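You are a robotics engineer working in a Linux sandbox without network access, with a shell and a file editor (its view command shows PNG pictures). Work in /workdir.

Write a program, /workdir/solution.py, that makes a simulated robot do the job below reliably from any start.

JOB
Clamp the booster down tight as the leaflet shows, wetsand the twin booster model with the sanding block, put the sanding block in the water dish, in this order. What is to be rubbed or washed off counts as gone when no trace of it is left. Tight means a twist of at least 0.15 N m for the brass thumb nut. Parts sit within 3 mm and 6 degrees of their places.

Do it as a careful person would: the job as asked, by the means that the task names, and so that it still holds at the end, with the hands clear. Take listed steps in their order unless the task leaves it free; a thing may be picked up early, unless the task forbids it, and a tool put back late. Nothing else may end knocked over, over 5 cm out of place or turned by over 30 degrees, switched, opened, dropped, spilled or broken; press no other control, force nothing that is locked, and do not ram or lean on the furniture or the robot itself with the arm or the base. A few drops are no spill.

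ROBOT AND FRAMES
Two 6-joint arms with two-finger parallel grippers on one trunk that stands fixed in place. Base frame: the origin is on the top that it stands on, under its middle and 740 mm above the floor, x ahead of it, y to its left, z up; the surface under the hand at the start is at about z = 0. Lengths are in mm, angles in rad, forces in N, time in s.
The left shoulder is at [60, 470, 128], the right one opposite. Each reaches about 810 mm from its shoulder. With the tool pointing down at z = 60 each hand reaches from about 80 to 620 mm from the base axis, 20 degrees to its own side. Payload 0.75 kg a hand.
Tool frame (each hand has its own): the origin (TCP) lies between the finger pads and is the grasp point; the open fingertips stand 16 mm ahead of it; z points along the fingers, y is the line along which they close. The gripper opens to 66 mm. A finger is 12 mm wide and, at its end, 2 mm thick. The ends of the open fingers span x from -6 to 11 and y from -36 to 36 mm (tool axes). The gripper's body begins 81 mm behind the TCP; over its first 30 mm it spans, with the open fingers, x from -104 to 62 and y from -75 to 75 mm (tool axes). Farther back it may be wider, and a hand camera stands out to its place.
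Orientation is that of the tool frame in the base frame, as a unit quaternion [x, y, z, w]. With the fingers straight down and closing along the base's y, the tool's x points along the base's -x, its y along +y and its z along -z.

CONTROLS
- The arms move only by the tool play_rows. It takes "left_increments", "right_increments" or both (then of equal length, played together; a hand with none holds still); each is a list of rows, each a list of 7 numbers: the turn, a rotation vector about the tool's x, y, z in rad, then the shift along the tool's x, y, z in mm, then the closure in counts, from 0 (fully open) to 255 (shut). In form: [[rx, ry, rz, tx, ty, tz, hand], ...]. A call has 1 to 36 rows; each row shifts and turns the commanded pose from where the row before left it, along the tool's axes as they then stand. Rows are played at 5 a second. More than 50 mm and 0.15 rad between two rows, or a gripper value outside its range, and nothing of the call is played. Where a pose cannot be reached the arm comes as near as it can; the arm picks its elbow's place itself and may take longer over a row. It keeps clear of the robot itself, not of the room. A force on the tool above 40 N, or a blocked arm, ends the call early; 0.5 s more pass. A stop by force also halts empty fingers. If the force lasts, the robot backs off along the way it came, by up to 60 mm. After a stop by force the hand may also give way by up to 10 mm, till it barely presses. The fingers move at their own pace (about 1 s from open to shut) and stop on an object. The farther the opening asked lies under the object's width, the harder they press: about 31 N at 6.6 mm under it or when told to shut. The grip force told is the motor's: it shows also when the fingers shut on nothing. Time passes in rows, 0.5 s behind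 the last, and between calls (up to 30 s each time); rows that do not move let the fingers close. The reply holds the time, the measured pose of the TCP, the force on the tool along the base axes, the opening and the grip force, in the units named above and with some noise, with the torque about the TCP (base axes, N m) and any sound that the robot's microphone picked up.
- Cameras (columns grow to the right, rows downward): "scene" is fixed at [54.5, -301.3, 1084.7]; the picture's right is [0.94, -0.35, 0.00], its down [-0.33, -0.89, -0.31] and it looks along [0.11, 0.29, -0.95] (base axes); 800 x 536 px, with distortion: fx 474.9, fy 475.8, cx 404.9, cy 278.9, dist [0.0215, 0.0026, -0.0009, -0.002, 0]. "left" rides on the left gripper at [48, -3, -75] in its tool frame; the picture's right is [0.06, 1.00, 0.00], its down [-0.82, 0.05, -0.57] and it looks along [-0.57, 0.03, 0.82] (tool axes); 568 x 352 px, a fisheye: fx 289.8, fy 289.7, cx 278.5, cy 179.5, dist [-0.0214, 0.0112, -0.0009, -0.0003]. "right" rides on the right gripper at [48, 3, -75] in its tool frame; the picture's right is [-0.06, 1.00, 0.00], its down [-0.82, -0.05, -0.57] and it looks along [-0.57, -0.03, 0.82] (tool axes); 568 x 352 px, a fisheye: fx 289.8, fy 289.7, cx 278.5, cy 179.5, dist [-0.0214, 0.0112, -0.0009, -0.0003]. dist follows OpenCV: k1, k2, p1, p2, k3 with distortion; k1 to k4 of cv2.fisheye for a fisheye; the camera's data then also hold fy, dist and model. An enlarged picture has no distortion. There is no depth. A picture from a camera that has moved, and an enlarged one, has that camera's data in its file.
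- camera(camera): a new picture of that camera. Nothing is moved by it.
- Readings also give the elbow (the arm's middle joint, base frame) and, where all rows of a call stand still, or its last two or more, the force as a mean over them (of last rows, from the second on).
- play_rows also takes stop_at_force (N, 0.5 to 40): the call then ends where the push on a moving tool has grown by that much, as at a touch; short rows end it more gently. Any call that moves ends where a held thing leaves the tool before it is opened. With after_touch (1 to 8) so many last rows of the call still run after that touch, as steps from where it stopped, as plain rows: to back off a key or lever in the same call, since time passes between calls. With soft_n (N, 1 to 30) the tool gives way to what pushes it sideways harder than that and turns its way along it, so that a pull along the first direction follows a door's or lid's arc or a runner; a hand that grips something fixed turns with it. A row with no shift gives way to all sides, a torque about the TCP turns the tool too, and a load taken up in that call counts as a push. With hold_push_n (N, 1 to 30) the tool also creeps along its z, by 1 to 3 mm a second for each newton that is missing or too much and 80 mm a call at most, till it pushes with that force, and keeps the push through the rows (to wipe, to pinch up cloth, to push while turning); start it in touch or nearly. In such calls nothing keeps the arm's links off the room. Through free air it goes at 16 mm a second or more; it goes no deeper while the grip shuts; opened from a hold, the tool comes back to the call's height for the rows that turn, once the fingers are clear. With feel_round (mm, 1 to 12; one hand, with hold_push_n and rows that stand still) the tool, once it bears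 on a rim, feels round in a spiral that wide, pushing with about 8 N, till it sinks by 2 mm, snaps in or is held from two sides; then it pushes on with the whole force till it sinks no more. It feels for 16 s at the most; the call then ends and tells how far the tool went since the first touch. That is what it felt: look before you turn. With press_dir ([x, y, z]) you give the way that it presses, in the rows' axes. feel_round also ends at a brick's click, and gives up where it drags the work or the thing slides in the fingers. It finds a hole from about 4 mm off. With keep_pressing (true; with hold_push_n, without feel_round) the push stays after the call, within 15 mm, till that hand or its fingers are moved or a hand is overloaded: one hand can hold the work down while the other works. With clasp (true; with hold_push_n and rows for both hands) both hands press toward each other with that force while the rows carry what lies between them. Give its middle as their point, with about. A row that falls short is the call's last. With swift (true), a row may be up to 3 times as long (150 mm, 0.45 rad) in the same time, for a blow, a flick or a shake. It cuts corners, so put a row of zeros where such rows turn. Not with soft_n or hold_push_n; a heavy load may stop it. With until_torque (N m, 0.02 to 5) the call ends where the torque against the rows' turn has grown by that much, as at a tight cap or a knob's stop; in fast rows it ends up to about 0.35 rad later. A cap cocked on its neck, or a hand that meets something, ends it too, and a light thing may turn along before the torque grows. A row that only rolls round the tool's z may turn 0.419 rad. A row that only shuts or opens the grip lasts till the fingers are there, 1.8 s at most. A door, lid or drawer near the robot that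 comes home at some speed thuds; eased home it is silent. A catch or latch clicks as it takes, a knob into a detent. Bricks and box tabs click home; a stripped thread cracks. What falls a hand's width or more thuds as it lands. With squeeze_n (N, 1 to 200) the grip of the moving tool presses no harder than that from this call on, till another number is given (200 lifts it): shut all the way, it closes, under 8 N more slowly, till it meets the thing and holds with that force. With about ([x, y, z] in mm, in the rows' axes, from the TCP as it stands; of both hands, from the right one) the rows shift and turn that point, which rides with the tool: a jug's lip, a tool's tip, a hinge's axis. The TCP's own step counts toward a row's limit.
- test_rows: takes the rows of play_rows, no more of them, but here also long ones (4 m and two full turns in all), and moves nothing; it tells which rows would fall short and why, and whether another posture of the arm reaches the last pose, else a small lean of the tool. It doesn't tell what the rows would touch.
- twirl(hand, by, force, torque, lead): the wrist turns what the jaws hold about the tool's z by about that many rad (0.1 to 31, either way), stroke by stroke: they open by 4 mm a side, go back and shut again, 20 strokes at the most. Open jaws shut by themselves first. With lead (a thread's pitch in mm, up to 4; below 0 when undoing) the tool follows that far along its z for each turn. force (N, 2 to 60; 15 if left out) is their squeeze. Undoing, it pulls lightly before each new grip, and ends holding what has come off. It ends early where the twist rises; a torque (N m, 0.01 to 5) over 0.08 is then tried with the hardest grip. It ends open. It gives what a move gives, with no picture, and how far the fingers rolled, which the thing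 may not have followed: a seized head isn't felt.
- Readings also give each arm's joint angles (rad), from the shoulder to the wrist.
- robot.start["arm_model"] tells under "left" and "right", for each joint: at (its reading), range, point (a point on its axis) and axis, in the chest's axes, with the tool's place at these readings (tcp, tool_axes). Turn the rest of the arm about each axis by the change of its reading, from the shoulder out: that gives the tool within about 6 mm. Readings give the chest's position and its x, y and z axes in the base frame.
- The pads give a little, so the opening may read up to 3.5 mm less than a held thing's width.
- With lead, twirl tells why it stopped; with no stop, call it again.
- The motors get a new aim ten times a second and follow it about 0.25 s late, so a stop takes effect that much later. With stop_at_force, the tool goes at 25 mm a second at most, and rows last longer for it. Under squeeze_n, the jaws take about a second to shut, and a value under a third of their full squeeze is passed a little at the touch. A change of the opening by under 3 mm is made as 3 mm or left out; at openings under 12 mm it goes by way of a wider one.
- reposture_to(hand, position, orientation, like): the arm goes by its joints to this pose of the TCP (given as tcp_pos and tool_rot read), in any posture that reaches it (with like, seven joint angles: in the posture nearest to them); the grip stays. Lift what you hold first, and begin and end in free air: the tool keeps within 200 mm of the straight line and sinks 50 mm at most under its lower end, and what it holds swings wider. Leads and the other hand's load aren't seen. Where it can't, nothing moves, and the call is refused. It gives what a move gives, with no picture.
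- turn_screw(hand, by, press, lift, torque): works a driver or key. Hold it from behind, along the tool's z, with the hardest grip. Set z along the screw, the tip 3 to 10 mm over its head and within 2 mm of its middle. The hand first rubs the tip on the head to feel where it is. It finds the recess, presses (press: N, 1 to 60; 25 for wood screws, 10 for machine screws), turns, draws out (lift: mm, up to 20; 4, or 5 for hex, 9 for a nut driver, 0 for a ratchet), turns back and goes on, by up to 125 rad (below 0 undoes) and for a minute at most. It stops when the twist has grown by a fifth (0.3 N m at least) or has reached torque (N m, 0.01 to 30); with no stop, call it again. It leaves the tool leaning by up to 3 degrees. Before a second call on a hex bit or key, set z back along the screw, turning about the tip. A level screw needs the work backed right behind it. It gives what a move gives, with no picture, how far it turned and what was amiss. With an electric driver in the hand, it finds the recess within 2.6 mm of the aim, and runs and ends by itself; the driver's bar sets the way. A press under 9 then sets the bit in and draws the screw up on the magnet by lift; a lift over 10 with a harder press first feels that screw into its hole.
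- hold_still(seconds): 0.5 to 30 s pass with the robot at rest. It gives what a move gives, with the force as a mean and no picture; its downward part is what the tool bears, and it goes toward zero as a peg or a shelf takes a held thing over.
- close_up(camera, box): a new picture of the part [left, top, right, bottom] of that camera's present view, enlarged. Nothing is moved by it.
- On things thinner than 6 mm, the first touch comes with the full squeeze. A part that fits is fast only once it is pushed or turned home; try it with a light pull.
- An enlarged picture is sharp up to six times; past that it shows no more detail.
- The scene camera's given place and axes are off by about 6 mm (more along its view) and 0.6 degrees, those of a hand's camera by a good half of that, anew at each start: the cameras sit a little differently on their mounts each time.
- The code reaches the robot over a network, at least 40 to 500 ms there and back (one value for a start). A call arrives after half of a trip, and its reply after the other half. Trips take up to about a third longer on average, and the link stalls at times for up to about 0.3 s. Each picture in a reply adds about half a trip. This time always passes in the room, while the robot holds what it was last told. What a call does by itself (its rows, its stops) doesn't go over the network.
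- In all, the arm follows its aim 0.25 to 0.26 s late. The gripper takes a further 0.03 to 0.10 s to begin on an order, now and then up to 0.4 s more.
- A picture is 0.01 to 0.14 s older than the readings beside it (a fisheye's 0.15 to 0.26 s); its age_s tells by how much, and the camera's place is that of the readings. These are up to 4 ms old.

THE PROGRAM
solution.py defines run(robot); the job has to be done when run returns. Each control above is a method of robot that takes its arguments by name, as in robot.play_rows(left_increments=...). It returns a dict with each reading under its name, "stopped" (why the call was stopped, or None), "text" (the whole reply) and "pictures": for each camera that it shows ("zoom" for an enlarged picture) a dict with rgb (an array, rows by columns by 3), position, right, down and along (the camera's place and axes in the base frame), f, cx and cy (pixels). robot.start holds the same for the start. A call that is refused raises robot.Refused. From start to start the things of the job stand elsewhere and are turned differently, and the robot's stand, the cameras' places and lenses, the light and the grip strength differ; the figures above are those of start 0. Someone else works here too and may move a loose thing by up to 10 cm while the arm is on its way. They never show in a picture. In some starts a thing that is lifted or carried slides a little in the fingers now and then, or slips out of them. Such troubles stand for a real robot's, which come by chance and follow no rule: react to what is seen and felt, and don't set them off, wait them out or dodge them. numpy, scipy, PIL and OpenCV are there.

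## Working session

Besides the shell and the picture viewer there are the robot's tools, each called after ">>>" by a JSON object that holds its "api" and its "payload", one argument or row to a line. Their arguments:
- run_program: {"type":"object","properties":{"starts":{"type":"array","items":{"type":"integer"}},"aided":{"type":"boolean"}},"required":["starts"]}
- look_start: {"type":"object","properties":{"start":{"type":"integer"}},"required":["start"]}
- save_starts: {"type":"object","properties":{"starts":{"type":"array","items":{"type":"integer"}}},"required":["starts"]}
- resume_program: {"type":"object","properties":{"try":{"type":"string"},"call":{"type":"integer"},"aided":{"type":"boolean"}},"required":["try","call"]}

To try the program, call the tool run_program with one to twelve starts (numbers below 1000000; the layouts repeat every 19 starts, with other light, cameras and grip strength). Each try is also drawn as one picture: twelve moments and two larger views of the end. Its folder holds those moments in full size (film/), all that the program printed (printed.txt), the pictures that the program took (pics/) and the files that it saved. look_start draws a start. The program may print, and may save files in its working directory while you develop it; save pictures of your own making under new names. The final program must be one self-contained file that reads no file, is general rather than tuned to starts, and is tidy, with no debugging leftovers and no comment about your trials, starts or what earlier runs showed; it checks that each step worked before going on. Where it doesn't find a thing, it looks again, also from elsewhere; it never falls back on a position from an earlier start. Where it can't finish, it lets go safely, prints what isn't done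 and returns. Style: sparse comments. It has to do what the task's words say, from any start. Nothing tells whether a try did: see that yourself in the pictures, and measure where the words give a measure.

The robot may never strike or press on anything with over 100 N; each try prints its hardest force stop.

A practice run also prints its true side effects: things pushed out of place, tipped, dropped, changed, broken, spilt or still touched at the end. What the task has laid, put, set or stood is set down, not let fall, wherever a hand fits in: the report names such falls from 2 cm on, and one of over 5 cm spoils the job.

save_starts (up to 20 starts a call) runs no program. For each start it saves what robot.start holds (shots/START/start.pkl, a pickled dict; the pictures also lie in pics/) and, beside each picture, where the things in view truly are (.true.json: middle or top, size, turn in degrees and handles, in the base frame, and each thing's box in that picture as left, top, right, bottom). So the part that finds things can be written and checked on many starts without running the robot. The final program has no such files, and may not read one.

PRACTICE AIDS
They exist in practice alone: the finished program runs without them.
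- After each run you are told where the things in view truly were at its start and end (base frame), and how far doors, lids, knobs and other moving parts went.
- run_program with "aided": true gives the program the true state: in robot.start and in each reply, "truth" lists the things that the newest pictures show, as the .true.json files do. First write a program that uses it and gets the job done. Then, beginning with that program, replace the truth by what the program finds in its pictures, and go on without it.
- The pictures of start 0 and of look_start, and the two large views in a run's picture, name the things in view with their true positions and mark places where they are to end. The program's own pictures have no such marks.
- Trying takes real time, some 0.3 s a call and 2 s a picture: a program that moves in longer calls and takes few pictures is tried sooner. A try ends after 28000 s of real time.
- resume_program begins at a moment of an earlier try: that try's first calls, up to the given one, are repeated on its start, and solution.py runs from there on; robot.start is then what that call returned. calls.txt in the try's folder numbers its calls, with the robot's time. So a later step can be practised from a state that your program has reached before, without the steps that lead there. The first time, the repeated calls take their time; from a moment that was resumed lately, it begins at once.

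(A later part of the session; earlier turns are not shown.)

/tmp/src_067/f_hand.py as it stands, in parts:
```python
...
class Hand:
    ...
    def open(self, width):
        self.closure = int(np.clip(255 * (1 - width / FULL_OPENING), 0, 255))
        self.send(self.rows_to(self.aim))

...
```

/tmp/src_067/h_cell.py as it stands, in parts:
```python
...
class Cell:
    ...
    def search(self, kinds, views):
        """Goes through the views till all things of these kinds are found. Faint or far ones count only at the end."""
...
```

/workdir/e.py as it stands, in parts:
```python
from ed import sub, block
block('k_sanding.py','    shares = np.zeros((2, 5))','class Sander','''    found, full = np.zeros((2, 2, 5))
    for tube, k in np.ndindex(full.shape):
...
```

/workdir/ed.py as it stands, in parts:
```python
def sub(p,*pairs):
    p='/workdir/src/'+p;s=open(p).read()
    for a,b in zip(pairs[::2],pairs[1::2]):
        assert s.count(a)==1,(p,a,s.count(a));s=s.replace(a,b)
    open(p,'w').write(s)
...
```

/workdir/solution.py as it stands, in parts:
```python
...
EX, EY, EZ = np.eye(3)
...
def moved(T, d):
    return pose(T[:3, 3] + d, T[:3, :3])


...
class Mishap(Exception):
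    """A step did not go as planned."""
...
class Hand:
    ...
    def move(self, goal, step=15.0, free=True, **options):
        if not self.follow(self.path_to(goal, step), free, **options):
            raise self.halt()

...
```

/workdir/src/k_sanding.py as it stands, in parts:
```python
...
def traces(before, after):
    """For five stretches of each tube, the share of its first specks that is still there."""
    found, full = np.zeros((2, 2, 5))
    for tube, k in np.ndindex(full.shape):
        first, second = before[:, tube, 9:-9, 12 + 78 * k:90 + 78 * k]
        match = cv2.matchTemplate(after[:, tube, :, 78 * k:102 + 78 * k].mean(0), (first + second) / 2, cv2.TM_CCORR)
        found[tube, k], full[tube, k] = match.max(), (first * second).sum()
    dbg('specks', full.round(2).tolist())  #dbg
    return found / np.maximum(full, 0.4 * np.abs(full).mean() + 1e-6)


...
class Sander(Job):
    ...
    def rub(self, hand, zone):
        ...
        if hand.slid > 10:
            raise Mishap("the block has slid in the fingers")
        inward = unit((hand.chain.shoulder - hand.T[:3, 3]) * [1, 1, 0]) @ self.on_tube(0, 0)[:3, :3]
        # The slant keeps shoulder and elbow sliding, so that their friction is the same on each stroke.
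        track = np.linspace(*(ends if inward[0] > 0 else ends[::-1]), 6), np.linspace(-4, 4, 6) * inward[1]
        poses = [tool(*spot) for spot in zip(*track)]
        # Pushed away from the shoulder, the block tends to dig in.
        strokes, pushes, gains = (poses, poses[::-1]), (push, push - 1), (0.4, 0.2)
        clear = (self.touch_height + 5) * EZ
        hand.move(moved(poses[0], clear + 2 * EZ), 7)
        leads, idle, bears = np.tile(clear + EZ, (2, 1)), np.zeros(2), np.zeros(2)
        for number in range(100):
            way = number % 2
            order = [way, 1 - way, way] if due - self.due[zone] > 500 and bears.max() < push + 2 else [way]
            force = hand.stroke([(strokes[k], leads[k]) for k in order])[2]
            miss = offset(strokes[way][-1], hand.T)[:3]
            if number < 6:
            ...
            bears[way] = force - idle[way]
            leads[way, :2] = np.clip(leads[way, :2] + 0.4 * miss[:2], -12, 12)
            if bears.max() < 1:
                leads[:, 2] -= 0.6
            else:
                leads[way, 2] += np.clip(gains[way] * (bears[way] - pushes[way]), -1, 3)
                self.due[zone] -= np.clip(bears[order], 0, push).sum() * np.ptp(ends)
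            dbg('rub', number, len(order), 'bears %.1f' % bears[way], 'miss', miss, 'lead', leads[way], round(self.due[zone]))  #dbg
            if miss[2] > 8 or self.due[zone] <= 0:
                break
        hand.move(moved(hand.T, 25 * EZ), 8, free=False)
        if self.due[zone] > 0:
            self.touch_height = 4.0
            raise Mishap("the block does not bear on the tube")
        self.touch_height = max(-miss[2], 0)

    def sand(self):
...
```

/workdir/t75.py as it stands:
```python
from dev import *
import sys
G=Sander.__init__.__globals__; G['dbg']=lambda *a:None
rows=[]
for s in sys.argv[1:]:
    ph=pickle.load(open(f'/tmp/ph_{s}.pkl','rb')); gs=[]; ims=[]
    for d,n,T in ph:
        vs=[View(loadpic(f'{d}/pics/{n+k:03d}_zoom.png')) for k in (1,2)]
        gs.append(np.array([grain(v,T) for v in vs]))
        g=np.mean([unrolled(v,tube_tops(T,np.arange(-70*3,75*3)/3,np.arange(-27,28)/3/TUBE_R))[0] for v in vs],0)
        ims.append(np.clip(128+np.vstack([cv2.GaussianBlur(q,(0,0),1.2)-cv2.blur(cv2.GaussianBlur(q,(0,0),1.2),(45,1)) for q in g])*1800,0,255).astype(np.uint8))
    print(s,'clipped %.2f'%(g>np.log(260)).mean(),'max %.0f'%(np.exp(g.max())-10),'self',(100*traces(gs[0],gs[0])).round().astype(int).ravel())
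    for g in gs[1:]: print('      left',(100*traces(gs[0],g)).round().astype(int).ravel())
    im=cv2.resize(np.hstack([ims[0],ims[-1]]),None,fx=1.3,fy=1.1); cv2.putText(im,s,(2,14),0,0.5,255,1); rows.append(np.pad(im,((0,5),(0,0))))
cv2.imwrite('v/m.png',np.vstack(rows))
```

View /workdir/runs/067_start471/film.png

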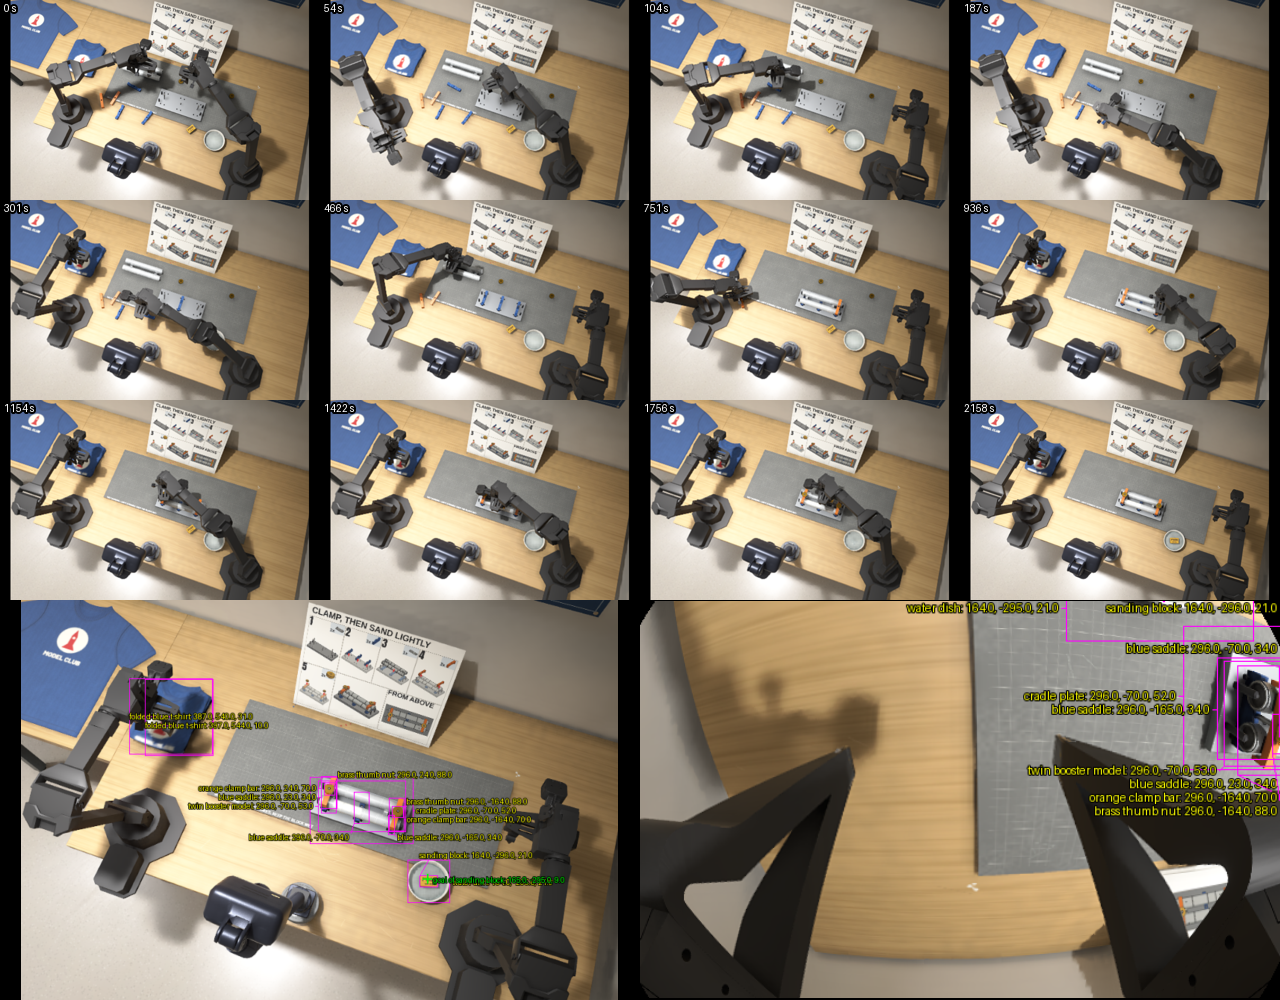

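```bash
cd /workdir && cat > t78.py <<'E'
import glob,re,numpy as np
rows=[]
for f in sorted(glob.glob('runs/053_*/log.txt')):
    zones=[]
    for l in open(f):
        m=re.search(r'rub (\d+) (\d) bears (\S+) miss \[(.*?)\] lead \[(.*?)\] (\S+)',l)
        if not m: continue
        if m[1]=='0': zones.append([])
        zones[-1].append((int(m[2]),float(m[3]),-float(m[4].split()[2]),float(m[5].split()[2])))
    out=[]
    for z in map(np.array,zones):
        k=np.argmax(z[:,0]==3); c=np.argmax(z[:,1]>=1)
        top=z[:2,2]; fall=np.array([top[i%2]-z[i,2] for i in range(len(z))])
        out.append(f"n{k+6} top {top.mean():4.1f} fall@1N {fall[c]:4.1f} min steady {fall[k:].min():4.1f} end h {z[-1,2]:4.1f}")
        rows.append(fall[k:].min())
    print(f[9:17],' | '.join(out))
print(np.sort(rows).round(1))
E
python t78.py; grep "rub " runs/053_start433/log.txt | sed -n 36,62p | cut -c1-110
```

```text
[748] rub 8 1 bears 0.1 miss [-0.3 -1.9 -7.3] lead [-0.8 -1.8  8.1] 3600
[749] rub 9 1 bears 0.1 miss [ 0.2 -0.6 -6.8] lead [ 0.5 -1.   5.7] 3600
[750] rub 10 1 bears -0.2 miss [ 1.  -0.  -5.8] lead [-0.4 -1.8  6.9] 3600
[751] rub 11 1 bears 1.0 miss [ 0.2 -0.5 -5.1] lead [ 0.6 -1.2  4.5] 3600
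[752] rub 12 1 bears 0.1 miss [-1.   0.7 -3.3] lead [-0.8 -1.5  5.7] 3600
[753] rub 13 1 bears 0.2 miss [-0.4  1.2 -3.6] lead [ 0.4 -0.7  3.3] 3600
[754] rub 14 1 bears 0.1 miss [ 0.3 -0.9 -2.7] lead [-0.6 -1.9  4.5] 3600
[755] rub 15 1 bears -0.2 miss [-0.3 -0.3 -2.4] lead [ 0.3 -0.8  2.1] 3600
[756] rub 16 1 bears 0.5 miss [ 0.6  0.6 -2.5] lead [-0.4 -1.6  3.3] 3600
[757] rub 17 1 bears 0.1 miss [ 0.8 -0.9 -2.4] lead [ 0.6 -1.2  0.9] 3600
[758] rub 18 1 bears 0.7 miss [ 1.6 -0.3 -2.6] lead [ 0.3 -1.7  2.1] 3600
[759] rub 19 1 bears 1.6 miss [-1.4  0.8 -2.3] lead [ 0.  -0.9  0.1] 3565
[760] rub 20 1 bears 1.1 miss [ 0.1 -2.  -2.4] lead [ 0.3 -2.5  1.1] 3541
[761] rub 21 1 bears 2.8 miss [-0.9  0.3 -2.3] lead [-0.4 -0.7  0.1] 3479
[762] rub 22 1 bears 1.6 miss [ 1.3  0.4 -2.4] lead [ 0.8 -2.3  0.2] 3444
[763] rub 23 1 bears 2.6 miss [-1.1  0.2 -2.2] lead [-0.8 -0.6  0.1] 3387
[764] rub 24 1 bears 1.4 miss [-0.6 -0.7 -2.2] lead [ 0.5 -2.6 -0.7] 3357
[765] rub 25 1 bears 2.7 miss [-1.  -0.1 -2.3] lead [-1.2 -0.7  0.1] 3296
[766] rub 26 1 bears 2.4 miss [ 0.7 -0.3 -2.5] lead [ 0.8 -2.7 -1.2] 3243
[767] rub 27 1 bears 2.6 miss [ 0.3  0.  -2.1] lead [-1.1 -0.7  0. ] 3186
[768] rub 28 1 bears 2.7 miss [ 0.3 -1.1 -2.3] lead [ 0.9 -3.2 -1.6] 3126
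[769] rub 29 1 bears 4.0 miss [ 0.1  0.6 -2.2] lead [-1.1 -0.4  0.3] 3044
[770] rub 30 3 bears 3.4 miss [ 0.2 -1.2 -2. ] lead [ 1.  -3.6 -1.7] 2815
[771] rub 31 3 bears 1.5 miss [-0.   0.1 -2. ] lead [-1.1 -0.4  0.1] 2674
[772] rub 32 3 bears 3.5 miss [ 0.2 -1.6 -2.2] lead [ 1.1 -4.3 -1.8] 2487
[773] rub 33 3 bears 1.4 miss [ 0.6  0.4 -2.2] lead [-0.9 -0.2 -0.2] 2350
[774] rub 34 3 bears 3.3 miss [-0.4 -0.1 -2.2] lead [ 0.9 -4.3 -1.9] 2173
Traceback (most recent call last):
  File "/workdir/t78.py", line 9, in <module>
    zones[-1].append((int(m[2]),float(m[3]),-float(m[4].split()[2]),float(m[5].split()[2])))
    ~~~~~^^^^
IndexError: list index out of range
```

```bash
cd /workdir && sed -i "s/if m\[1\]=='0'/if m[1]=='6'/" t78.py && python t78.py | sed 's/min steady/ms/g; s/fall@1N/f1/g'
```

```text
start424 n20 top  8.3 f1  1.7 ms  1.6 end h  5.9 | n29 top 10.8 f1  5.3 ms  5.2 end h  4.7 | n22 top  9.3 f1  2.9 ms  2.8 end h  5.8 | n28 top 11.2 f1  5.1 ms  4.9 end h  5.2
start425 n25 top  8.6 f1  5.7 ms  4.4 end h  3.3 | n26 top  8.1 f1  4.0 ms  3.7 end h  4.1 | n29 top  9.0 f1  7.2 ms  7.1 end h  1.6 | n28 top  6.3 f1  3.8 ms  3.8 end h  1.7
start426 n30 top  9.2 f1  7.8 ms  7.8 end h  0.9 | n27 top  5.3 f1  3.5 ms  3.4 end h  0.7 | n25 top  5.2 f1  3.6 ms  3.3 end h  1.2 | n21 top  5.8 f1 -0.2 ms -0.4 end h  5.2
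start427 n31 top  9.6 f1  9.1 ms  7.6 end h  1.0 | n27 top  5.6 f1  4.0 ms  2.6 end h  2.4 | n24 top  7.2 f1  3.9 ms  3.9 end h  3.0 | n28 top  7.6 f1  0.6 ms  3.8 end h  3.0
start428 n29 top  8.8 f1  6.9 ms  6.9 end h  1.4 | n29 top  6.1 f1  4.4 ms  4.2 end h  1.1 | n22 top  6.0 f1  3.5 ms  3.5 end h  2.4 | n28 top  8.0 f1  5.4 ms  4.9 end h  2.9
start429 n26 top  8.3 f1  5.5 ms  5.4 end h  2.3 | n27 top  7.0 f1  4.2 ms  4.3 end h  1.7 | n26 top  6.5 f1  4.9 ms  4.9 end h  1.4 | n28 top  6.0 f1  4.1 ms  4.4 end h  1.2
start430 n26 top  8.9 f1  6.1 ms  5.6 end h  2.9 | n28 top  7.7 f1  5.2 ms  4.8 end h  2.4 | n24 top  7.5 f1  5.6 ms  4.8 end h  2.3 | n26 top  7.0 f1  3.7 ms  3.5 end h  2.3
start431 n29 top  9.0 f1  6.6 ms  6.7 end h  2.1 | n27 top  7.3 f1  4.7 ms  4.6 end h  2.6 | n26 top  7.8 f1  4.8 ms  4.6 end h  3.2 | n23 top  8.0 f1  1.6 ms  1.7 end h  5.9
start432 n31 top  8.3 f1  8.0 ms  7.4 end h  0.0 | n25 top  5.0 f1  3.1 ms  3.2 end h  0.8 | n25 top  5.2 f1  3.5 ms  3.3 end h  1.3 | n27 top  5.5 f1  3.8 ms  3.7 end h  1.4
start433 n28 top  8.4 f1  6.1 ms  5.3 end h  2.8 | n30 top  8.1 f1  3.0 ms  5.6 end h  2.2 | n27 top  8.1 f1  7.1 ms  5.6 end h  1.5 | n29 top  5.9 f1  4.3 ms  4.5 end h  1.0
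start434 n21 top  8.7 f1  1.5 ms  1.4 end h  7.1 | n38 top 11.6 f1 10.1 ms 10.1 end h  1.1 | n22 top  5.6 f1  1.3 ms  1.4 end h  3.2 | n28 top  7.2 f1  2.9 ms  2.9 end h  3.6
start435 n29 top  8.8 f1  6.4 ms  6.4 end h  2.2 | n28 top  6.3 f1  3.9 ms  2.9 end h  2.9 | n27 top  6.7 f1  3.2 ms  3.0 end h  2.6 | n29 top  7.4 f1  5.3 ms  4.7 end h  2.2
[-0.4  1.4  1.4  1.6  1.7  2.6  2.8  2.9  2.9  3.   3.2  3.3  3.3  3.4
  3.5  3.5  3.7  3.7  3.8  3.8  3.9  4.2  4.3  4.4  4.4  4.5  4.6  4.6
  4.7  4.8  4.8  4.9  4.9  4.9  5.2  5.3  5.4  5.6  5.6  5.6  6.4  6.7
  6.9  7.1  7.4  7.6  7.8 10.1]
```

```bash
cd /workdir && python - <<'E'
from ed import sub, block
sub('k_sanding.py','clear = (self.touch_height + 5) * EZ','clear = (self.touch_height + 8) * EZ',
'''            if miss[2] > 8 or self.due[zone] <= 0:
                break
        hand.move(moved(hand.T, 25 * EZ), 8, free=False)
        if self.due[zone] > 0:
            self.touch_height = 4.0
            raise Mishap("the block does not bear on the tube")
        self.touch_height = max(-miss[2], 0)
''','''            never_free = due - self.due[zone] > 200 and (clear + miss)[2] < 2
            if never_free or miss[2] > 8 or self.due[zone] <= 0:
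                break
        hand.move(moved(hand.T, 25 * EZ), 8, free=False)
        self.touch_height = max(-miss[2], 0)
        if never_free:
            raise Mishap("the block touched the tube too early to tell its push")
        if self.due[zone] > 0:
            self.touch_height = 4.0
            raise Mishap("the block does not bear on the tube")
''','''        match = cv2.matchTemplate(after[:, tube, :, 78 * k:102 + 78 * k].mean(0), (first + second) / 2, cv2.TM_CCORR)
''','''        in_both = (first + second) / 2 * (first * second != 0)
        match = cv2.matchTemplate(after[:, tube, :, 78 * k:102 + 78 * k].mean(0), in_both, cv2.TM_CCORR)
''','np.maximum(full, 0.4 * np.abs(full).mean() + 1e-6)','np.maximum(full, max(0.4 * np.abs(full).mean(), 0.015))')
E
python t75.py 470 453 450 460 464 466 469; python build.py final && python lint.py; cp solution.py /tmp/final_068.py; rm -rf /tmp/src_068; cp -r src /tmp/src_068; diff /tmp/final_067.py solution.py
```

```text
470 clipped 0.63 max 255 self [0 0 0 0 0 0 0 0 0 2]
      left [0 0 0 0 0 0 0 0 0 1]
      left [0 0 0 0 0 0 0 0 0 2]
      left [0 0 0 0 0 0 0 0 0 1]
453 clipped 0.52 max 255 self [102 102 102 103   0 110   0   0   0   0]
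      left [ 5  6 12  5  0 30  0  0  0  0]
      left [ 7  8 10 12  0 31  0  0  0  0]
      left [ 5  4  5  9  0 25  0  0  0  0]
450 clipped 0.09 max 255 self [109 116 142 131 150 133 133 124  31  41]
      left [ 6  8 18 16 28 12 23 15  9  5]
460 clipped 0.29 max 255 self [103 103 102 102 102 103 103 102 101 102]
      left [ 4  5  3  2  3 14  5  5  2  8]
464 clipped 0.00 max 251 self [128 130 115 115 109 108 109 128  67 104]
      left [13  9 10  8 13 17 10 11 18 11]
466 clipped 0.00 max 229 self [104 106 104 105 104 102  78 106 102 101]
      left [ 8  5  4  5  6 16  5  8 30 10]
469 clipped 0.06 max 255 self [107 108 112 122 114 127 129 124  68  93]
      left [ 6  8  6 10 14 11 13 12  4  8]
2268 lines
unused def run
undefined set()
long []
blank [] []
dbg []
2068c2068,2069
<         match = cv2.matchTemplate(after[:, tube, :, 78 * k:102 + 78 * k].mean(0), (first + second) / 2, cv2.TM_CCORR)
---
>         in_both = (first + second) / 2 * (first * second != 0)
>         match = cv2.matchTemplate(after[:, tube, :, 78 * k:102 + 78 * k].mean(0), in_both, cv2.TM_CCORR)
2070c2071
<     return found / np.maximum(full, 0.4 * np.abs(full).mean() + 1e-6)
---
>     return found / np.maximum(full, max(0.4 * np.abs(full).mean(), 0.015))
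2171c2172
<         clear = (self.touch_height + 5) * EZ
---
>         clear = (self.touch_height + 8) * EZ
2190c2191,2192
<             if miss[2] > 8 or self.due[zone] <= 0:
---
>             never_free = due - self.due[zone] > 200 and (clear + miss)[2] < 2
>             if never_free or miss[2] > 8 or self.due[zone] <= 0:
2192a2195,2197
>         self.touch_height = max(-miss[2], 0)
>         if never_free:
>             raise Mishap("the block touched the tube too early to tell its push")
2196d2200
<         self.touch_height = max(-miss[2], 0)
```

>>> {"api": "run_program", "payload": {
  "starts": [472,473,474,475,476,477,478,479,480,481]
}}

```text
start 472: the program ran to its end; ended at 1875 s after 895 calls; force stops 0; side effects: none; picture: runs/068_start472/film.png
truly, at the start (base frame, mm): cradle plate middle [288.0, -70.0, 51.0], turned 167.0 degrees; twin booster model middle [425.0, 201.0, 24.0], turned -90.0 degrees; blue saddle middle [87.0, 129.0, 11.0], turned -134.0 degrees; blue saddle middle [274.0, 166.0, 19.0], turned 90.0 degrees; blue saddle middle [255.0, 273.0, 19.0], turned 73.0 degrees; orange clamp bar middle [156.0, 203.0, 11.0], turned -86.0 degrees; orange clamp bar middle [281.0, 364.0, 15.0], turned -159.0 degrees; brass thumb nut middle [499.0, -202.0, 16.0], turned 3.0 degrees; brass thumb nut middle [461.0, -361.0, 16.0], turned 179.0 degrees; sanding block middle [177.0, 69.0, 16.0], turned 145.0 degrees; wet dish top [275.0, -359.0, 13.0], turned -90.0 degrees; sanding board middle [360.0, -49.0, 4.0], turned -90.0 degrees; cradle leaflet middle [640.0, -62.0, 133.0], turned -91.0 degrees; folded blue t-shirt middle [387.0, 540.0, 31.0], turned -89.0 degrees; folded blue t-shirt middle [397.0, 545.0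, 10.0], turned -91.0 degrees; water dish middle [275.0, -359.0, 24.0], turned -90.0 degrees
truly, at the end (base frame, mm): cradle plate middle [286.0, -72.0, 51.0], turned 168.0 degrees; twin booster model middle [285.0, -71.0, 52.0], turned 168.0 degrees; blue saddle middle [379.0, -92.0, 34.0], turned 168.0 degrees; blue saddle middle [287.0, -72.0, 33.0], turned 168.0 degrees; blue saddle middle [195.0, -52.0, 32.0], turned -12.0 degrees; orange clamp bar middle [377.0, -93.0, 70.0], turned -12.0 degrees; orange clamp bar middle [194.0, -52.0, 68.0], turned -12.0 degrees; brass thumb nut middle [377.0, -92.0, 88.0], turned 64.0 degrees; brass thumb nut middle [194.0, -52.0, 86.0], turned -117.0 degrees; sanding block middle [277.0, -360.0, 25.0], turned 131.0 degrees; wet dish top [275.0, -360.0, 13.0], turned -90.0 degrees; folded blue t-shirt middle [387.0, 540.0, 31.0], turned -89.0 degrees; water dish middle [275.0, -360.0, 24.0], turned -90.0 degrees; folded blue t-shirt middle [397.0, 545.0, 10.0], turned -91.0 degrees

start 473: the program ran to its end; ended at 1924 s after 857 calls; force stops 0; side effects: none; picture: runs/068_start473/film.png
truly, at the start (base frame, mm): cradle plate middle [310.0, -50.0, 52.0], turned -90.0 degrees; twin booster model middle [425.0, 200.0, 24.0], turned -90.0 degrees; blue saddle middle [100.0, 72.0, 11.0], turned 124.0 degrees; blue saddle middle [265.0, 174.0, 19.0], turned -89.0 degrees; blue saddle middle [189.0, 355.0, 11.0], turned -25.0 degrees; orange clamp bar middle [156.0, 193.0, 11.0], turned -48.0 degrees; orange clamp bar middle [296.0, 301.0, 19.0], turned 41.0 degrees; brass thumb nut middle [483.0, -207.0, 16.0], turned -84.0 degrees; brass thumb nut middle [438.0, -385.0, 16.0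], turned -176.0 degrees; sanding block middle [269.0, -257.0, 20.0], turned 106.0 degrees; wet dish top [166.0, -256.0, 10.0], turned 177.0 degrees; sanding board middle [360.0, -50.0, 4.0], turned -90.0 degrees; water dish middle [164.0, -256.0, 21.0], turned 177.0 degrees; cradle leaflet middle [641.0, -29.0, 133.0], turned -91.0 degrees; folded blue t-shirt middle [387.0, 540.0, 31.0], turned -89.0 degrees; folded blue t-shirt middle [397.0, 544.0, 10.0], turned -91.0 degrees
truly, at the end (base frame, mm): cradle plate middle [310.0, -50.0, 52.0], turned -90.0 degrees; twin booster model middle [310.0, -51.0, 53.0], turned 90.0 degrees; blue saddle middle [310.0, -144.0, 34.0], turned 90.0 degrees; blue saddle middle [310.0, -51.0, 34.0], turned -90.0 degrees; blue saddle middle [310.0, 44.0, 34.0], turned -90.0 degrees; orange clamp bar middle [310.0, -144.0, 70.0], turned -90.0 degrees; orange clamp bar middle [310.0, 44.0, 70.0], turned 90.0 degrees; brass thumb nut middle [310.0, -144.0, 88.0], turned -102.0 degrees; brass thumb nut middle [310.0, 44.0, 88.0], turned -135.0 degrees; sanding block middle [162.0, -254.0, 21.0], turned 98.0 degrees; wet dish top [164.0, -256.0, 9.0], turned 177.0 degrees; folded blue t-shirt middle [387.0, 540.0, 31.0], turned -89.0 degrees; folded blue t-shirt middle [397.0, 544.0, 10.0], turned -91.0 degrees; water dish middle [163.0, -256.0, 21.0], turned 177.0 degrees

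start 474: the program ran to its end; ended at 2322 s after 1126 calls; force stops 0; side effects: none; picture: runs/068_start474/film.png
truly, at the start (base frame, mm): cradle plate middle [310.0, -50.0, 52.0], turned -90.0 degrees; twin booster model middle [425.0, 200.0, 24.0], turned -90.0 degrees; blue saddle middle [303.0, 336.0, 19.0], turned -168.0 degrees; blue saddle middle [265.0, 174.0, 19.0], turned -89.0 degrees; blue saddle middle [265.0, 224.0, 19.0], turned -90.0 degrees; orange clamp bar middle [265.0, 274.0, 19.0], turned -90.0 degrees; orange clamp bar middle [171.0, 283.0, 15.0], turned 128.0 degrees; brass thumb nut middle [344.0, -229.0, 16.0], turned 115.0 degrees; brass thumb nut middle [487.0, -332.0, 16.0], turned -100.0 degrees; sanding block middle [269.0, -378.0, 20.0], turned 72.0 degrees; wet dish top [82.0, -163.0, 5.0], turned 21.0 degrees; sanding board middle [360.0, -50.0, 4.0], turned -90.0 degrees; cradle leaflet middle [643.0, 1.0, 133.0], turned -90.0 degrees; water dish middle [82.0, -163.0, 16.0], turned 21.0 degrees; folded blue t-shirt middle [387.0, 540.0, 31.0], turned -89.0 degrees; folded blue t-shirt middle [397.0, 545.0, 10.0], turned -91.0 degrees
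truly, at the end (base frame, mm): cradle plate middle [310.0, -50.0, 52.0], turned -90.0 degrees; twin booster model middle [310.0, -50.0, 53.0], turned 90.0 degrees; blue saddle middle [309.0, 44.0, 34.0], turned -90.0 degrees; blue saddle middle [310.0, -50.0, 34.0], turned -90.0 degrees; blue saddle middle [310.0, -144.0, 34.0], turned 90.0 degrees; orange clamp bar middle [310.0, -144.0, 70.0], turned -90.0 degrees; orange clamp bar middle [310.0, 43.0, 70.0], turned 90.0 degrees; brass thumb nut middle [310.0, -144.0, 88.0], turned 91.0 degrees; brass thumb nut middle [310.0, 44.0, 88.0], turned -68.0 degrees; sanding block middle [80.0, -160.0, 17.0], turned 129.0 degrees; wet dish top [82.0, -163.0, 5.0], turned 21.0 degrees; folded blue t-shirt middle [387.0, 540.0, 31.0], turned -89.0 degrees; folded blue t-shirt middle [397.0, 545.0, 10.0], turned -91.0 degrees; water dish middle [82.0, -163.0, 16.0], turned 21.0 degrees
fitting a saddle: the saddle is not where it was seen

start 475: the program ran to its end; ended at 1907 s after 973 calls; force stops 0; side effects: none; picture: runs/068_start475/film.png
truly, at the start (base frame, mm): cradle plate middle [321.0, -135.0, 52.0], turned 0.0 degrees; twin booster model middle [428.0, 178.0, 24.0], turned -90.0 degrees; blue saddle middle [311.0, 134.0, 19.0], turned -153.0 degrees; blue saddle middle [101.0, 61.0, 11.0], turned -155.0 degrees; blue saddle middle [78.0, 324.0, 11.0], turned 179.0 degrees; orange clamp bar middle [63.0, 177.0, 11.0], turned -20.0 degrees; orange clamp bar middle [255.0, 324.0, 15.0], turned 60.0 degrees; brass thumb nut middle [460.0, -252.0, 16.0], turned -102.0 degrees; brass thumb nut middle [448.0, -316.0, 16.0], turned 110.0 degrees; sanding block middle [307.0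, -284.0, 20.0], turned 13.0 degrees; wet dish top [277.0, -382.0, 13.0], turned -90.0 degrees; sanding board middle [362.0, -72.0, 4.0], turned -90.0 degrees; water dish middle [277.0, -382.0, 24.0], turned -90.0 degrees; cradle leaflet middle [635.0, -50.0, 133.0], turned -90.0 degrees; folded blue t-shirt middle [387.0, 540.0, 31.0], turned -89.0 degrees; folded blue t-shirt middle [397.0, 544.0, 10.0], turned -91.0 degrees
truly, at the end (base frame, mm): cradle plate middle [321.0, -135.0, 52.0], turned 0.0 degrees; twin booster model middle [322.0, -134.0, 53.0], turned 0.0 degrees; blue saddle middle [321.0, -134.0, 34.0], turned 0.0 degrees; blue saddle middle [227.0, -135.0, 34.0], turned -180.0 degrees; blue saddle middle [415.0, -134.0, 34.0], turned 0.0 degrees; orange clamp bar middle [227.0, -136.0, 70.0], turned 0.0 degrees; orange clamp bar middle [415.0, -134.0, 70.0], turned 1.0 degrees; brass thumb nut middle [227.0, -135.0, 88.0], turned 159.0 degrees; brass thumb nut middle [415.0, -134.0, 88.0], turned 42.0 degrees; sanding block middle [276.0, -381.0, 25.0], turned -20.0 degrees; wet dish top [277.0, -382.0, 13.0], turned -90.0 degrees; water dish middle [277.0, -382.0, 24.0], turned -90.0 degrees; folded blue t-shirt middle [387.0, 540.0, 31.0], turned -89.0 degrees; folded blue t-shirt middle [397.0, 544.0, 10.0], turned -91.0 degrees; sanding board middle [362.0, -72.0, 4.0], turned -90.0 degrees
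sanding: the block is not where it was seen

start 476: the program ran to its end; ended at 2340 s after 1342 calls; force stops 2, the hardest at 48 N; side effects: booster broken; picture: runs/068_start476/film.png
truly, at the start (base frame, mm): cradle plate middle [275.0, -152.0, 51.0], turned 1.0 degrees; twin booster model middle [425.0, 200.0, 24.0], turned -90.0 degrees; blue saddle middle [242.0, 98.0, 19.0], turned -46.0 degrees; blue saddle middle [265.0, 174.0, 19.0], turned -89.0 degrees; blue saddle middle [272.0, 239.0, 19.0], turned -153.0 degrees; orange clamp bar middle [155.0, 215.0, 11.0], turned -32.0 degrees; orange clamp bar middle [243.0, 351.0, 15.0], turned 36.0 degrees; brass thumb nut middle [487.0, 4.0, 16.0], turned -114.0 degrees; brass thumb nut middle [425.0, -386.0, 16.0], turned -151.0 degrees; sanding block middle [120.0, -261.0, 12.0], turned 139.0 degrees; wet dish top [260.0, -376.0, 13.0], turned -22.0 degrees; sanding board middle [360.0, -50.0, 4.0], turned -90.0 degrees; water dish middle [260.0, -376.0, 24.0], turned -22.0 degrees; cradle leaflet middle [635.0, -50.0, 133.0], turned -90.0 degrees
truly, at the end (base frame, mm): cradle plate middle [293.0, -122.0, 52.0], turned 75.0 degrees; twin booster model middle [-8850.0, 1147.0, -60723.0], turned 71.0 degrees; blue saddle middle [293.0, -122.0, 35.0], turned -105.0 degrees; blue saddle middle [269.0, -213.0, 40.0], turned -117.0 degrees; blue saddle middle [318.0, -29.0, 34.0], turned -106.0 degrees; orange clamp bar middle [267.0, -212.0, 70.0], turned 71.0 degrees; orange clamp bar middle [319.0, -29.0, 74.0], turned 132.0 degrees; brass thumb nut middle [269.0, -212.0, 89.0], turned 103.0 degrees; brass thumb nut middle [315.0, -32.0, 92.0], turned -12.0 degrees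; sanding block middle [120.0, -261.0, 12.0], turned 139.0 degrees; wet dish top [261.0, -376.0, 13.0], turned -22.0 degrees; water dish middle [261.0, -376.0, 24.0], turned -22.0 degrees
fitting a nut: the right arm did not get there (stopped in row 4 (right hand): the held thing left the tool; the commanded pose is now the measured one)
fitting a nut: the bar has turned along with the nut
fitting a nut: the right arm did not get there (stopped in row 3 (right hand): the held thing left the tool; the commanded pose is now the measured one)
fitting a nut: the bar is not where it was seen
fitting a nut: the fingers met something beside the bar
fitting a nut: the right arm did not get there (stopped in row 4 (right hand): the held thing left the tool; the commanded pose is now the measured one)
fitting a nut: the fingers met something beside the bar
fitting a nut: the bar is not in the fingers
fitting a nut: the right arm did not get there (stopped in row 8 (right hand): the force on the tool passed its limit at 48 N (the readings are from after the stop); the commanded pose is now the measured one)
fitting a nut: the right arm did not get there (stopped in row 6 (right hand): the force on the tool passed its limit at 40 N (the readings are from after the stop); the commanded pose is now the measured one)
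Not done: fitting a nut; sanding; putting the block in the dish

start 477: the program ran to its end; ended at 2396 s after 1035 calls; force stops 0; side effects: none; picture: runs/068_start477/film.png
truly, at the start (base frame, mm): cradle plate middle [260.0, 0.0, 52.0], turned -90.0 degrees; twin booster model middle [375.0, 250.0, 24.0], turned -90.0 degrees; blue saddle middle [135.0, 103.0, 16.0], turned 141.0 degrees; blue saddle middle [71.0, -88.0, 11.0], turned -15.0 degrees; blue saddle middle [137.0, 244.0, 16.0], turned -33.0 degrees; orange clamp bar middle [71.0, 233.0, 11.0], turned 0.0 degrees; orange clamp bar middle [233.0, 419.0, 7.0], turned 81.0 degrees; brass thumb nut middle [407.0, 19.0, 16.0], turned -140.0 degrees; brass thumb nut middle [357.0, -373.0, 16.0], turned 31.0 degrees; sanding block middle [126.0, -190.0, 16.0], turned 165.0 degrees; wet dish top [196.0, -303.0, 13.0], turned -177.0 degrees; sanding board middle [310.0, 0.0, 4.0], turned -90.0 degrees; cradle leaflet middle [586.0, -104.0, 133.0], turned -90.0 degrees; water dish middle [196.0, -303.0, 24.0], turned -177.0 degrees; folded blue t-shirt middle [337.0, 590.0, 31.0], turned -89.0 degrees; folded blue t-shirt middle [347.0, 594.0, 10.0], turned -91.0 degrees
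truly, at the end (base frame, mm): cradle plate middle [260.0, 0.0, 52.0], turned -90.0 degrees; twin booster model middle [260.0, 1.0, 53.0], turned 90.0 degrees; blue saddle middle [260.0, 0.0, 34.0], turned 90.0 degrees; blue saddle middle [260.0, -94.0, 34.0], turned 90.0 degrees; blue saddle middle [260.0, 94.0, 34.0], turned -90.0 degrees; orange clamp bar middle [260.0, -94.0, 70.0], turned -89.0 degrees; orange clamp bar middle [260.0, 94.0, 70.0], turned 90.0 degrees; brass thumb nut middle [260.0, -94.0, 88.0], turned -147.0 degrees; brass thumb nut middle [260.0, 94.0, 88.0], turned -106.0 degrees; sanding block middle [195.0, -303.0, 25.0], turned 73.0 degrees; wet dish top [196.0, -303.0, 13.0], turned -177.0 degrees; folded blue t-shirt middle [337.0, 590.0, 31.0], turned -89.0 degrees; folded blue t-shirt middle [347.0, 594.0, 10.0], turned -91.0 degrees; water dish middle [196.0, -303.0, 24.0], turned -177.0 degrees
fitting a saddle: the right arm did not get there (it fell short)
fitting a saddle: the right arm did not get there (it fell short)
fitting a saddle: the right arm did not get there (it fell short)
fitting a saddle: the right arm did not get there (it fell short)

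start 478: the program ran to its end; ended at 1918 s after 941 calls; force stops 0; side effects: none; picture: runs/068_start478/film.png
truly, at the start (base frame, mm): cradle plate middle [313.0, -120.0, 52.0], turned -172.0 degrees; twin booster model middle [425.0, 100.0, 24.0], turned -90.0 degrees; blue saddle middle [321.0, 40.0, 19.0], turned -99.0 degrees; blue saddle middle [265.0, 74.0, 19.0], turned -89.0 degrees; blue saddle middle [114.0, 125.0, 11.0], turned 101.0 degrees; orange clamp bar middle [265.0, 174.0, 19.0], turned -90.0 degrees; orange clamp bar middle [265.0, 224.0, 19.0], turned -91.0 degrees; brass thumb nut middle [508.0, -148.0, 16.0], turned 119.0 degrees; brass thumb nut middle [474.0, -474.0, 16.0], turned -113.0 degrees; sanding block middle [181.0, -282.0, 17.0], turned 65.0 degrees; wet dish top [284.0, -408.0, 13.0], turned -135.0 degrees; sanding board middle [360.0, -150.0, 4.0], turned -90.0 degrees; water dish middle [284.0, -408.0, 24.0], turned -135.0 degrees; cradle leaflet middle [635.0, -150.0, 133.0], turned -90.0 degrees; folded blue t-shirt middle [387.0, 440.0, 31.0], turned -89.0 degrees; folded blue t-shirt middle [397.0, 444.0, 10.0], turned -91.0 degrees
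truly, at the end (base frame, mm): cradle plate middle [313.0, -120.0, 52.0], turned -172.0 degrees; twin booster model middle [311.0, -120.0, 53.0], turned 8.0 degrees; blue saddle middle [313.0, -120.0, 34.0], turned -172.0 degrees; blue saddle middle [219.0, -133.0, 34.0], turned -172.0 degrees; blue saddle middle [406.0, -106.0, 34.0], turned -172.0 degrees; orange clamp bar middle [220.0, -133.0, 70.0], turned -171.0 degrees; orange clamp bar middle [405.0, -106.0, 70.0], turned -172.0 degrees; brass thumb nut middle [219.0, -133.0, 88.0], turned 10.0 degrees; brass thumb nut middle [406.0, -107.0, 88.0], turned -160.0 degrees; sanding block middle [282.0, -408.0, 25.0], turned -20.0 degrees; wet dish top [284.0, -408.0, 13.0], turned -135.0 degrees; water dish middle [284.0, -408.0, 24.0], turned -135.0 degrees; folded blue t-shirt middle [387.0, 440.0, 31.0], turned -89.0 degrees; folded blue t-shirt middle [397.0, 444.0, 10.0], turned -91.0 degrees; sanding board middle [360.0, -150.0, 4.0], turned -90.0 degrees

start 479: the program ran to its end; ended at 1876 s after 898 calls; force stops 0; side effects: none; picture: runs/068_start479/film.png
truly, at the start (base frame, mm): cradle plate middle [250.0, -13.0, 52.0], turned -157.0 degrees; twin booster model middle [375.0, 250.0, 24.0], turned -90.0 degrees; blue saddle middle [61.0, 147.0, 11.0], turned 140.0 degrees; blue saddle middle [252.0, 161.0, 19.0], turned 83.0 degrees; blue saddle middle [215.0, 274.0, 19.0], turned -90.0 degrees; orange clamp bar middle [244.0, 327.0, 19.0], turned -113.0 degrees; orange clamp bar middle [195.0, 383.0, 19.0], turned 82.0 degrees; brass thumb nut middle [429.0, -70.0, 16.0], turned 28.0 degrees; brass thumb nut middle [418.0, -313.0, 16.0], turned 33.0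 degrees; sanding block middle [137.0, -207.0, 17.0], turned -73.0 degrees; wet dish top [211.0, -312.0, 13.0], turned -15.0 degrees; water dish middle [211.0, -312.0, 24.0], turned -15.0 degrees; sanding board middle [310.0, 0.0, 4.0], turned -90.0 degrees; cradle leaflet middle [589.0, -9.0, 133.0], turned -90.0 degrees; folded blue t-shirt middle [337.0, 590.0, 31.0], turned -89.0 degrees; folded blue t-shirt middle [347.0, 594.0, 10.0], turned -91.0 degrees
truly, at the end (base frame, mm): cradle plate middle [250.0, -13.0, 52.0], turned -157.0 degrees; twin booster model middle [250.0, -13.0, 53.0], turned 23.0 degrees; blue saddle middle [336.0, 24.0, 34.0], turned 23.0 degrees; blue saddle middle [250.0, -13.0, 34.0], turned 23.0 degrees; blue saddle middle [164.0, -51.0, 34.0], turned 23.0 degrees; orange clamp bar middle [164.0, -50.0, 70.0], turned -157.0 degrees; orange clamp bar middle [337.0, 24.0, 70.0], turned 23.0 degrees; brass thumb nut middle [164.0, -50.0, 88.0], turned -59.0 degrees; brass thumb nut middle [336.0, 24.0, 88.0], turned -176.0 degrees; sanding block middle [210.0, -312.0, 25.0], turned 170.0 degrees; wet dish top [211.0, -312.0, 13.0], turned -15.0 degrees; folded blue t-shirt middle [337.0, 590.0, 31.0], turned -89.0 degrees; folded blue t-shirt middle [347.0, 594.0, 10.0], turned -91.0 degrees; water dish middle [211.0, -312.0, 24.0], turned -15.0 degrees
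fitting a saddle: the saddle is not where it was seen

start 480: the program ran to its end; ended at 1996 s after 945 calls; force stops 0; side effects: none; picture: runs/068_start480/film.png
truly, at the start (base frame, mm): cradle plate middle [294.0, -62.0, 52.0], turned -90.0 degrees; twin booster model middle [411.0, 187.0, 24.0], turned -90.0 degrees; blue saddle middle [218.0, 162.0, 19.0], turned 87.0 degrees; blue saddle middle [190.0, 53.0, 19.0], turned 48.0 degrees; blue saddle middle [267.0, 256.0, 19.0], turned -129.0 degrees; orange clamp bar middle [168.0, 248.0, 15.0], turned 97.0 degrees; orange clamp bar middle [64.0, 246.0, 11.0], turned 75.0 degrees; brass thumb nut middle [423.0, -181.0, 16.0], turned -106.0 degrees; brass thumb nut middle [406.0, -423.0, 16.0], turned -50.0 degrees; sanding block middle [236.0, -361.0, 20.0], turned -17.0 degrees; wet dish top [125.0, -276.0, 5.0], turned -29.0 degrees; sanding board middle [344.0, -62.0, 4.0], turned -90.0 degrees; cradle leaflet middle [636.0, -97.0, 133.0], turned -93.0 degrees; water dish middle [125.0, -276.0, 16.0], turned -29.0 degrees
truly, at the end (base frame, mm): cradle plate middle [294.0, -62.0, 52.0], turned -90.0 degrees; twin booster model middle [294.0, -63.0, 53.0], turned 89.0 degrees; blue saddle middle [293.0, -156.0, 34.0], turned 89.0 degrees; blue saddle middle [294.0, -62.0, 34.0], turned 89.0 degrees; blue saddle middle [295.0, 32.0, 34.0], turned -91.0 degrees; orange clamp bar middle [293.0, -156.0, 70.0], turned 88.0 degrees; orange clamp bar middle [295.0, 32.0, 70.0], turned 90.0 degrees; brass thumb nut middle [293.0, -156.0, 88.0], turned -120.0 degrees; brass thumb nut middle [295.0, 32.0, 88.0], turned -27.0 degrees; sanding block middle [125.0, -277.0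, 17.0], turned -79.0 degrees; wet dish top [125.0, -276.0, 5.0], turned -29.0 degrees; folded blue t-shirt middle [387.0, 540.0, 31.0], turned -89.0 degrees; folded blue t-shirt middle [397.0, 545.0, 10.0], turned -91.0 degrees; water dish middle [125.0, -276.0, 16.0], turned -29.0 degrees
fitting a saddle: the saddle is not where it was seen

start 481: the program ran to its end; ended at 2068 s after 1020 calls; force stops 0; side effects: none; picture: runs/068_start481/film.png
truly, at the start (base frame, mm): cradle plate middle [281.0, -225.0, 51.0], turned -171.0 degrees; twin booster model middle [425.0, 100.0, 24.0], turned -90.0 degrees; blue saddle middle [316.0, 83.0, 19.0], turned 131.0 degrees; blue saddle middle [117.0, -54.0, 11.0], turned 175.0 degrees; blue saddle middle [142.0, 180.0, 11.0], turned 151.0 degrees; orange clamp bar middle [288.0, 207.0, 19.0], turned -143.0 degrees; orange clamp bar middle [180.0, 245.0, 15.0], turned -89.0 degrees; brass thumb nut middle [469.0, -208.0, 16.0], turned 69.0 degrees; brass thumb nut middle [487.0, -438.0, 16.0], turned -52.0 degrees; sanding block middle [70.0, -287.0, 12.0], turned 52.0 degrees; wet dish top [275.0, -460.0, 13.0], turned -90.0 degrees; sanding board middle [360.0, -150.0, 4.0], turned -90.0 degrees; cradle leaflet middle [637.0, -169.0, 133.0], turned -88.0 degrees; water dish middle [275.0, -460.0, 24.0], turned -90.0 degrees; folded blue t-shirt middle [387.0, 440.0, 31.0], turned -89.0 degrees; folded blue t-shirt middle [397.0, 444.0, 10.0], turned -91.0 degrees
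truly, at the end (base frame, mm): cradle plate middle [279.0, -225.0, 51.0], turned -171.0 degrees; twin booster model middle [278.0, -226.0, 52.0], turned 9.0 degrees; blue saddle middle [186.0, -240.0, 32.0], turned -171.0 degrees; blue saddle middle [279.0, -226.0, 33.0], turned -171.0 degrees; blue saddle middle [372.0, -212.0, 34.0], turned 9.0 degrees; orange clamp bar middle [186.0, -239.0, 68.0], turned -171.0 degrees; orange clamp bar middle [371.0, -211.0, 70.0], turned -171.0 degrees; brass thumb nut middle [185.0, -239.0, 86.0], turned -24.0 degrees; brass thumb nut middle [371.0, -211.0, 88.0], turned -112.0 degrees; sanding block middle [273.0, -460.0, 25.0], turned -30.0 degrees; wet dish top [275.0, -460.0, 13.0], turned -90.0 degrees; water dish middle [275.0, -460.0, 24.0], turned -90.0 degrees; folded blue t-shirt middle [387.0, 440.0, 31.0], turned -89.0 degrees; folded blue t-shirt middle [397.0, 444.0, 10.0], turned -91.0 degrees; sanding board middle [360.0, -150.0, 4.0], turned -90.0 degrees
fitting a saddle: the saddle is not where it was seen
```

```bash
cd /workdir; cmp solution.py /tmp/final_068.py && echo same; wc -l solution.py; ls; ls runs | tail -15; cat runs/068_start476/printed.txt | tail -60
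```

```text
same
2268 solution.py
build.py
calib.py
dev.py
drop_tail.py
e.py
ed.py
exp.py
exp2.py
exp3.py
exp4.py
exp5.py
exp6.py
exp60.py
exp61.py
exp62.py
exp7.py
exp8.py
exp9.py
exp_near.py
final_066.txt
final_067.txt
lg.sh
lint.py
mk62.py
mont.py
off.py
pics
rub.py
runs
sf.py
shots
show.py
snap.py
solution.py
src
start0
t1.py
t10.py
t11.py
t12.py
t13.py
t14.py
t15.py
t16.py
t17.py
t18.py
t19.py
t2.py
t20.py
t21.py
t22.py
t23.py
t24.py
t25.py
t26.py
t27.py
t28.py
t29.py
t3.py
t30.py
t31.py
t32.py
t4.py
t40.py
t41.py
t42.py
t43.py
t44.py
t45.py
t46.py
t47.py
t48.py
t49.py
t5.py
t50.py
t51.py
t52.py
t53.py
t54.py
t6.py
t60.py
t61.py
t62.py
t63.py
t64.py
t65.py
t65b.py
t66.py
t67.py
t68.py
t69.py
t7.py
t70.py
t71.py
t72.py
t73.py
t74.py
t75.py
t76.py
t77.py
t78.py
t8.py
t9.py
v
067_start467
067_start468
067_start469
067_start470
067_start471
068_start472
068_start473
068_start474
068_start475
068_start476
068_start477
068_start478
068_start479
068_start480
068_start481
fitting a nut: the right arm did not get there (stopped in row 4 (right hand): the held thing left the tool; the commanded pose is now the measured one)
fitting a nut: the bar has turned along with the nut
fitting a nut: the right arm did not get there (stopped in row 3 (right hand): the held thing left the tool; the commanded pose is now the measured one)
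fitting a nut: the bar is not where it was seen
fitting a nut: the fingers met something beside the bar
fitting a nut: the right arm did not get there (stopped in row 4 (right hand): the held thing left the tool; the commanded pose is now the measured one)
fitting a nut: the fingers met something beside the bar
fitting a nut: the bar is not in the fingers
fitting a nut: the right arm did not get there (stopped in row 8 (right hand): the force on the tool passed its limit at 48 N (the readings are from after the stop); the commanded pose is now the measured one)
fitting a nut: the right arm did not get there (stopped in row 6 (right hand): the force on the tool passed its limit at 40 N (the readings are from after the stop); the commanded pose is now the measured one)
Not done: fitting a nut; sanding; putting the block in the dish
```

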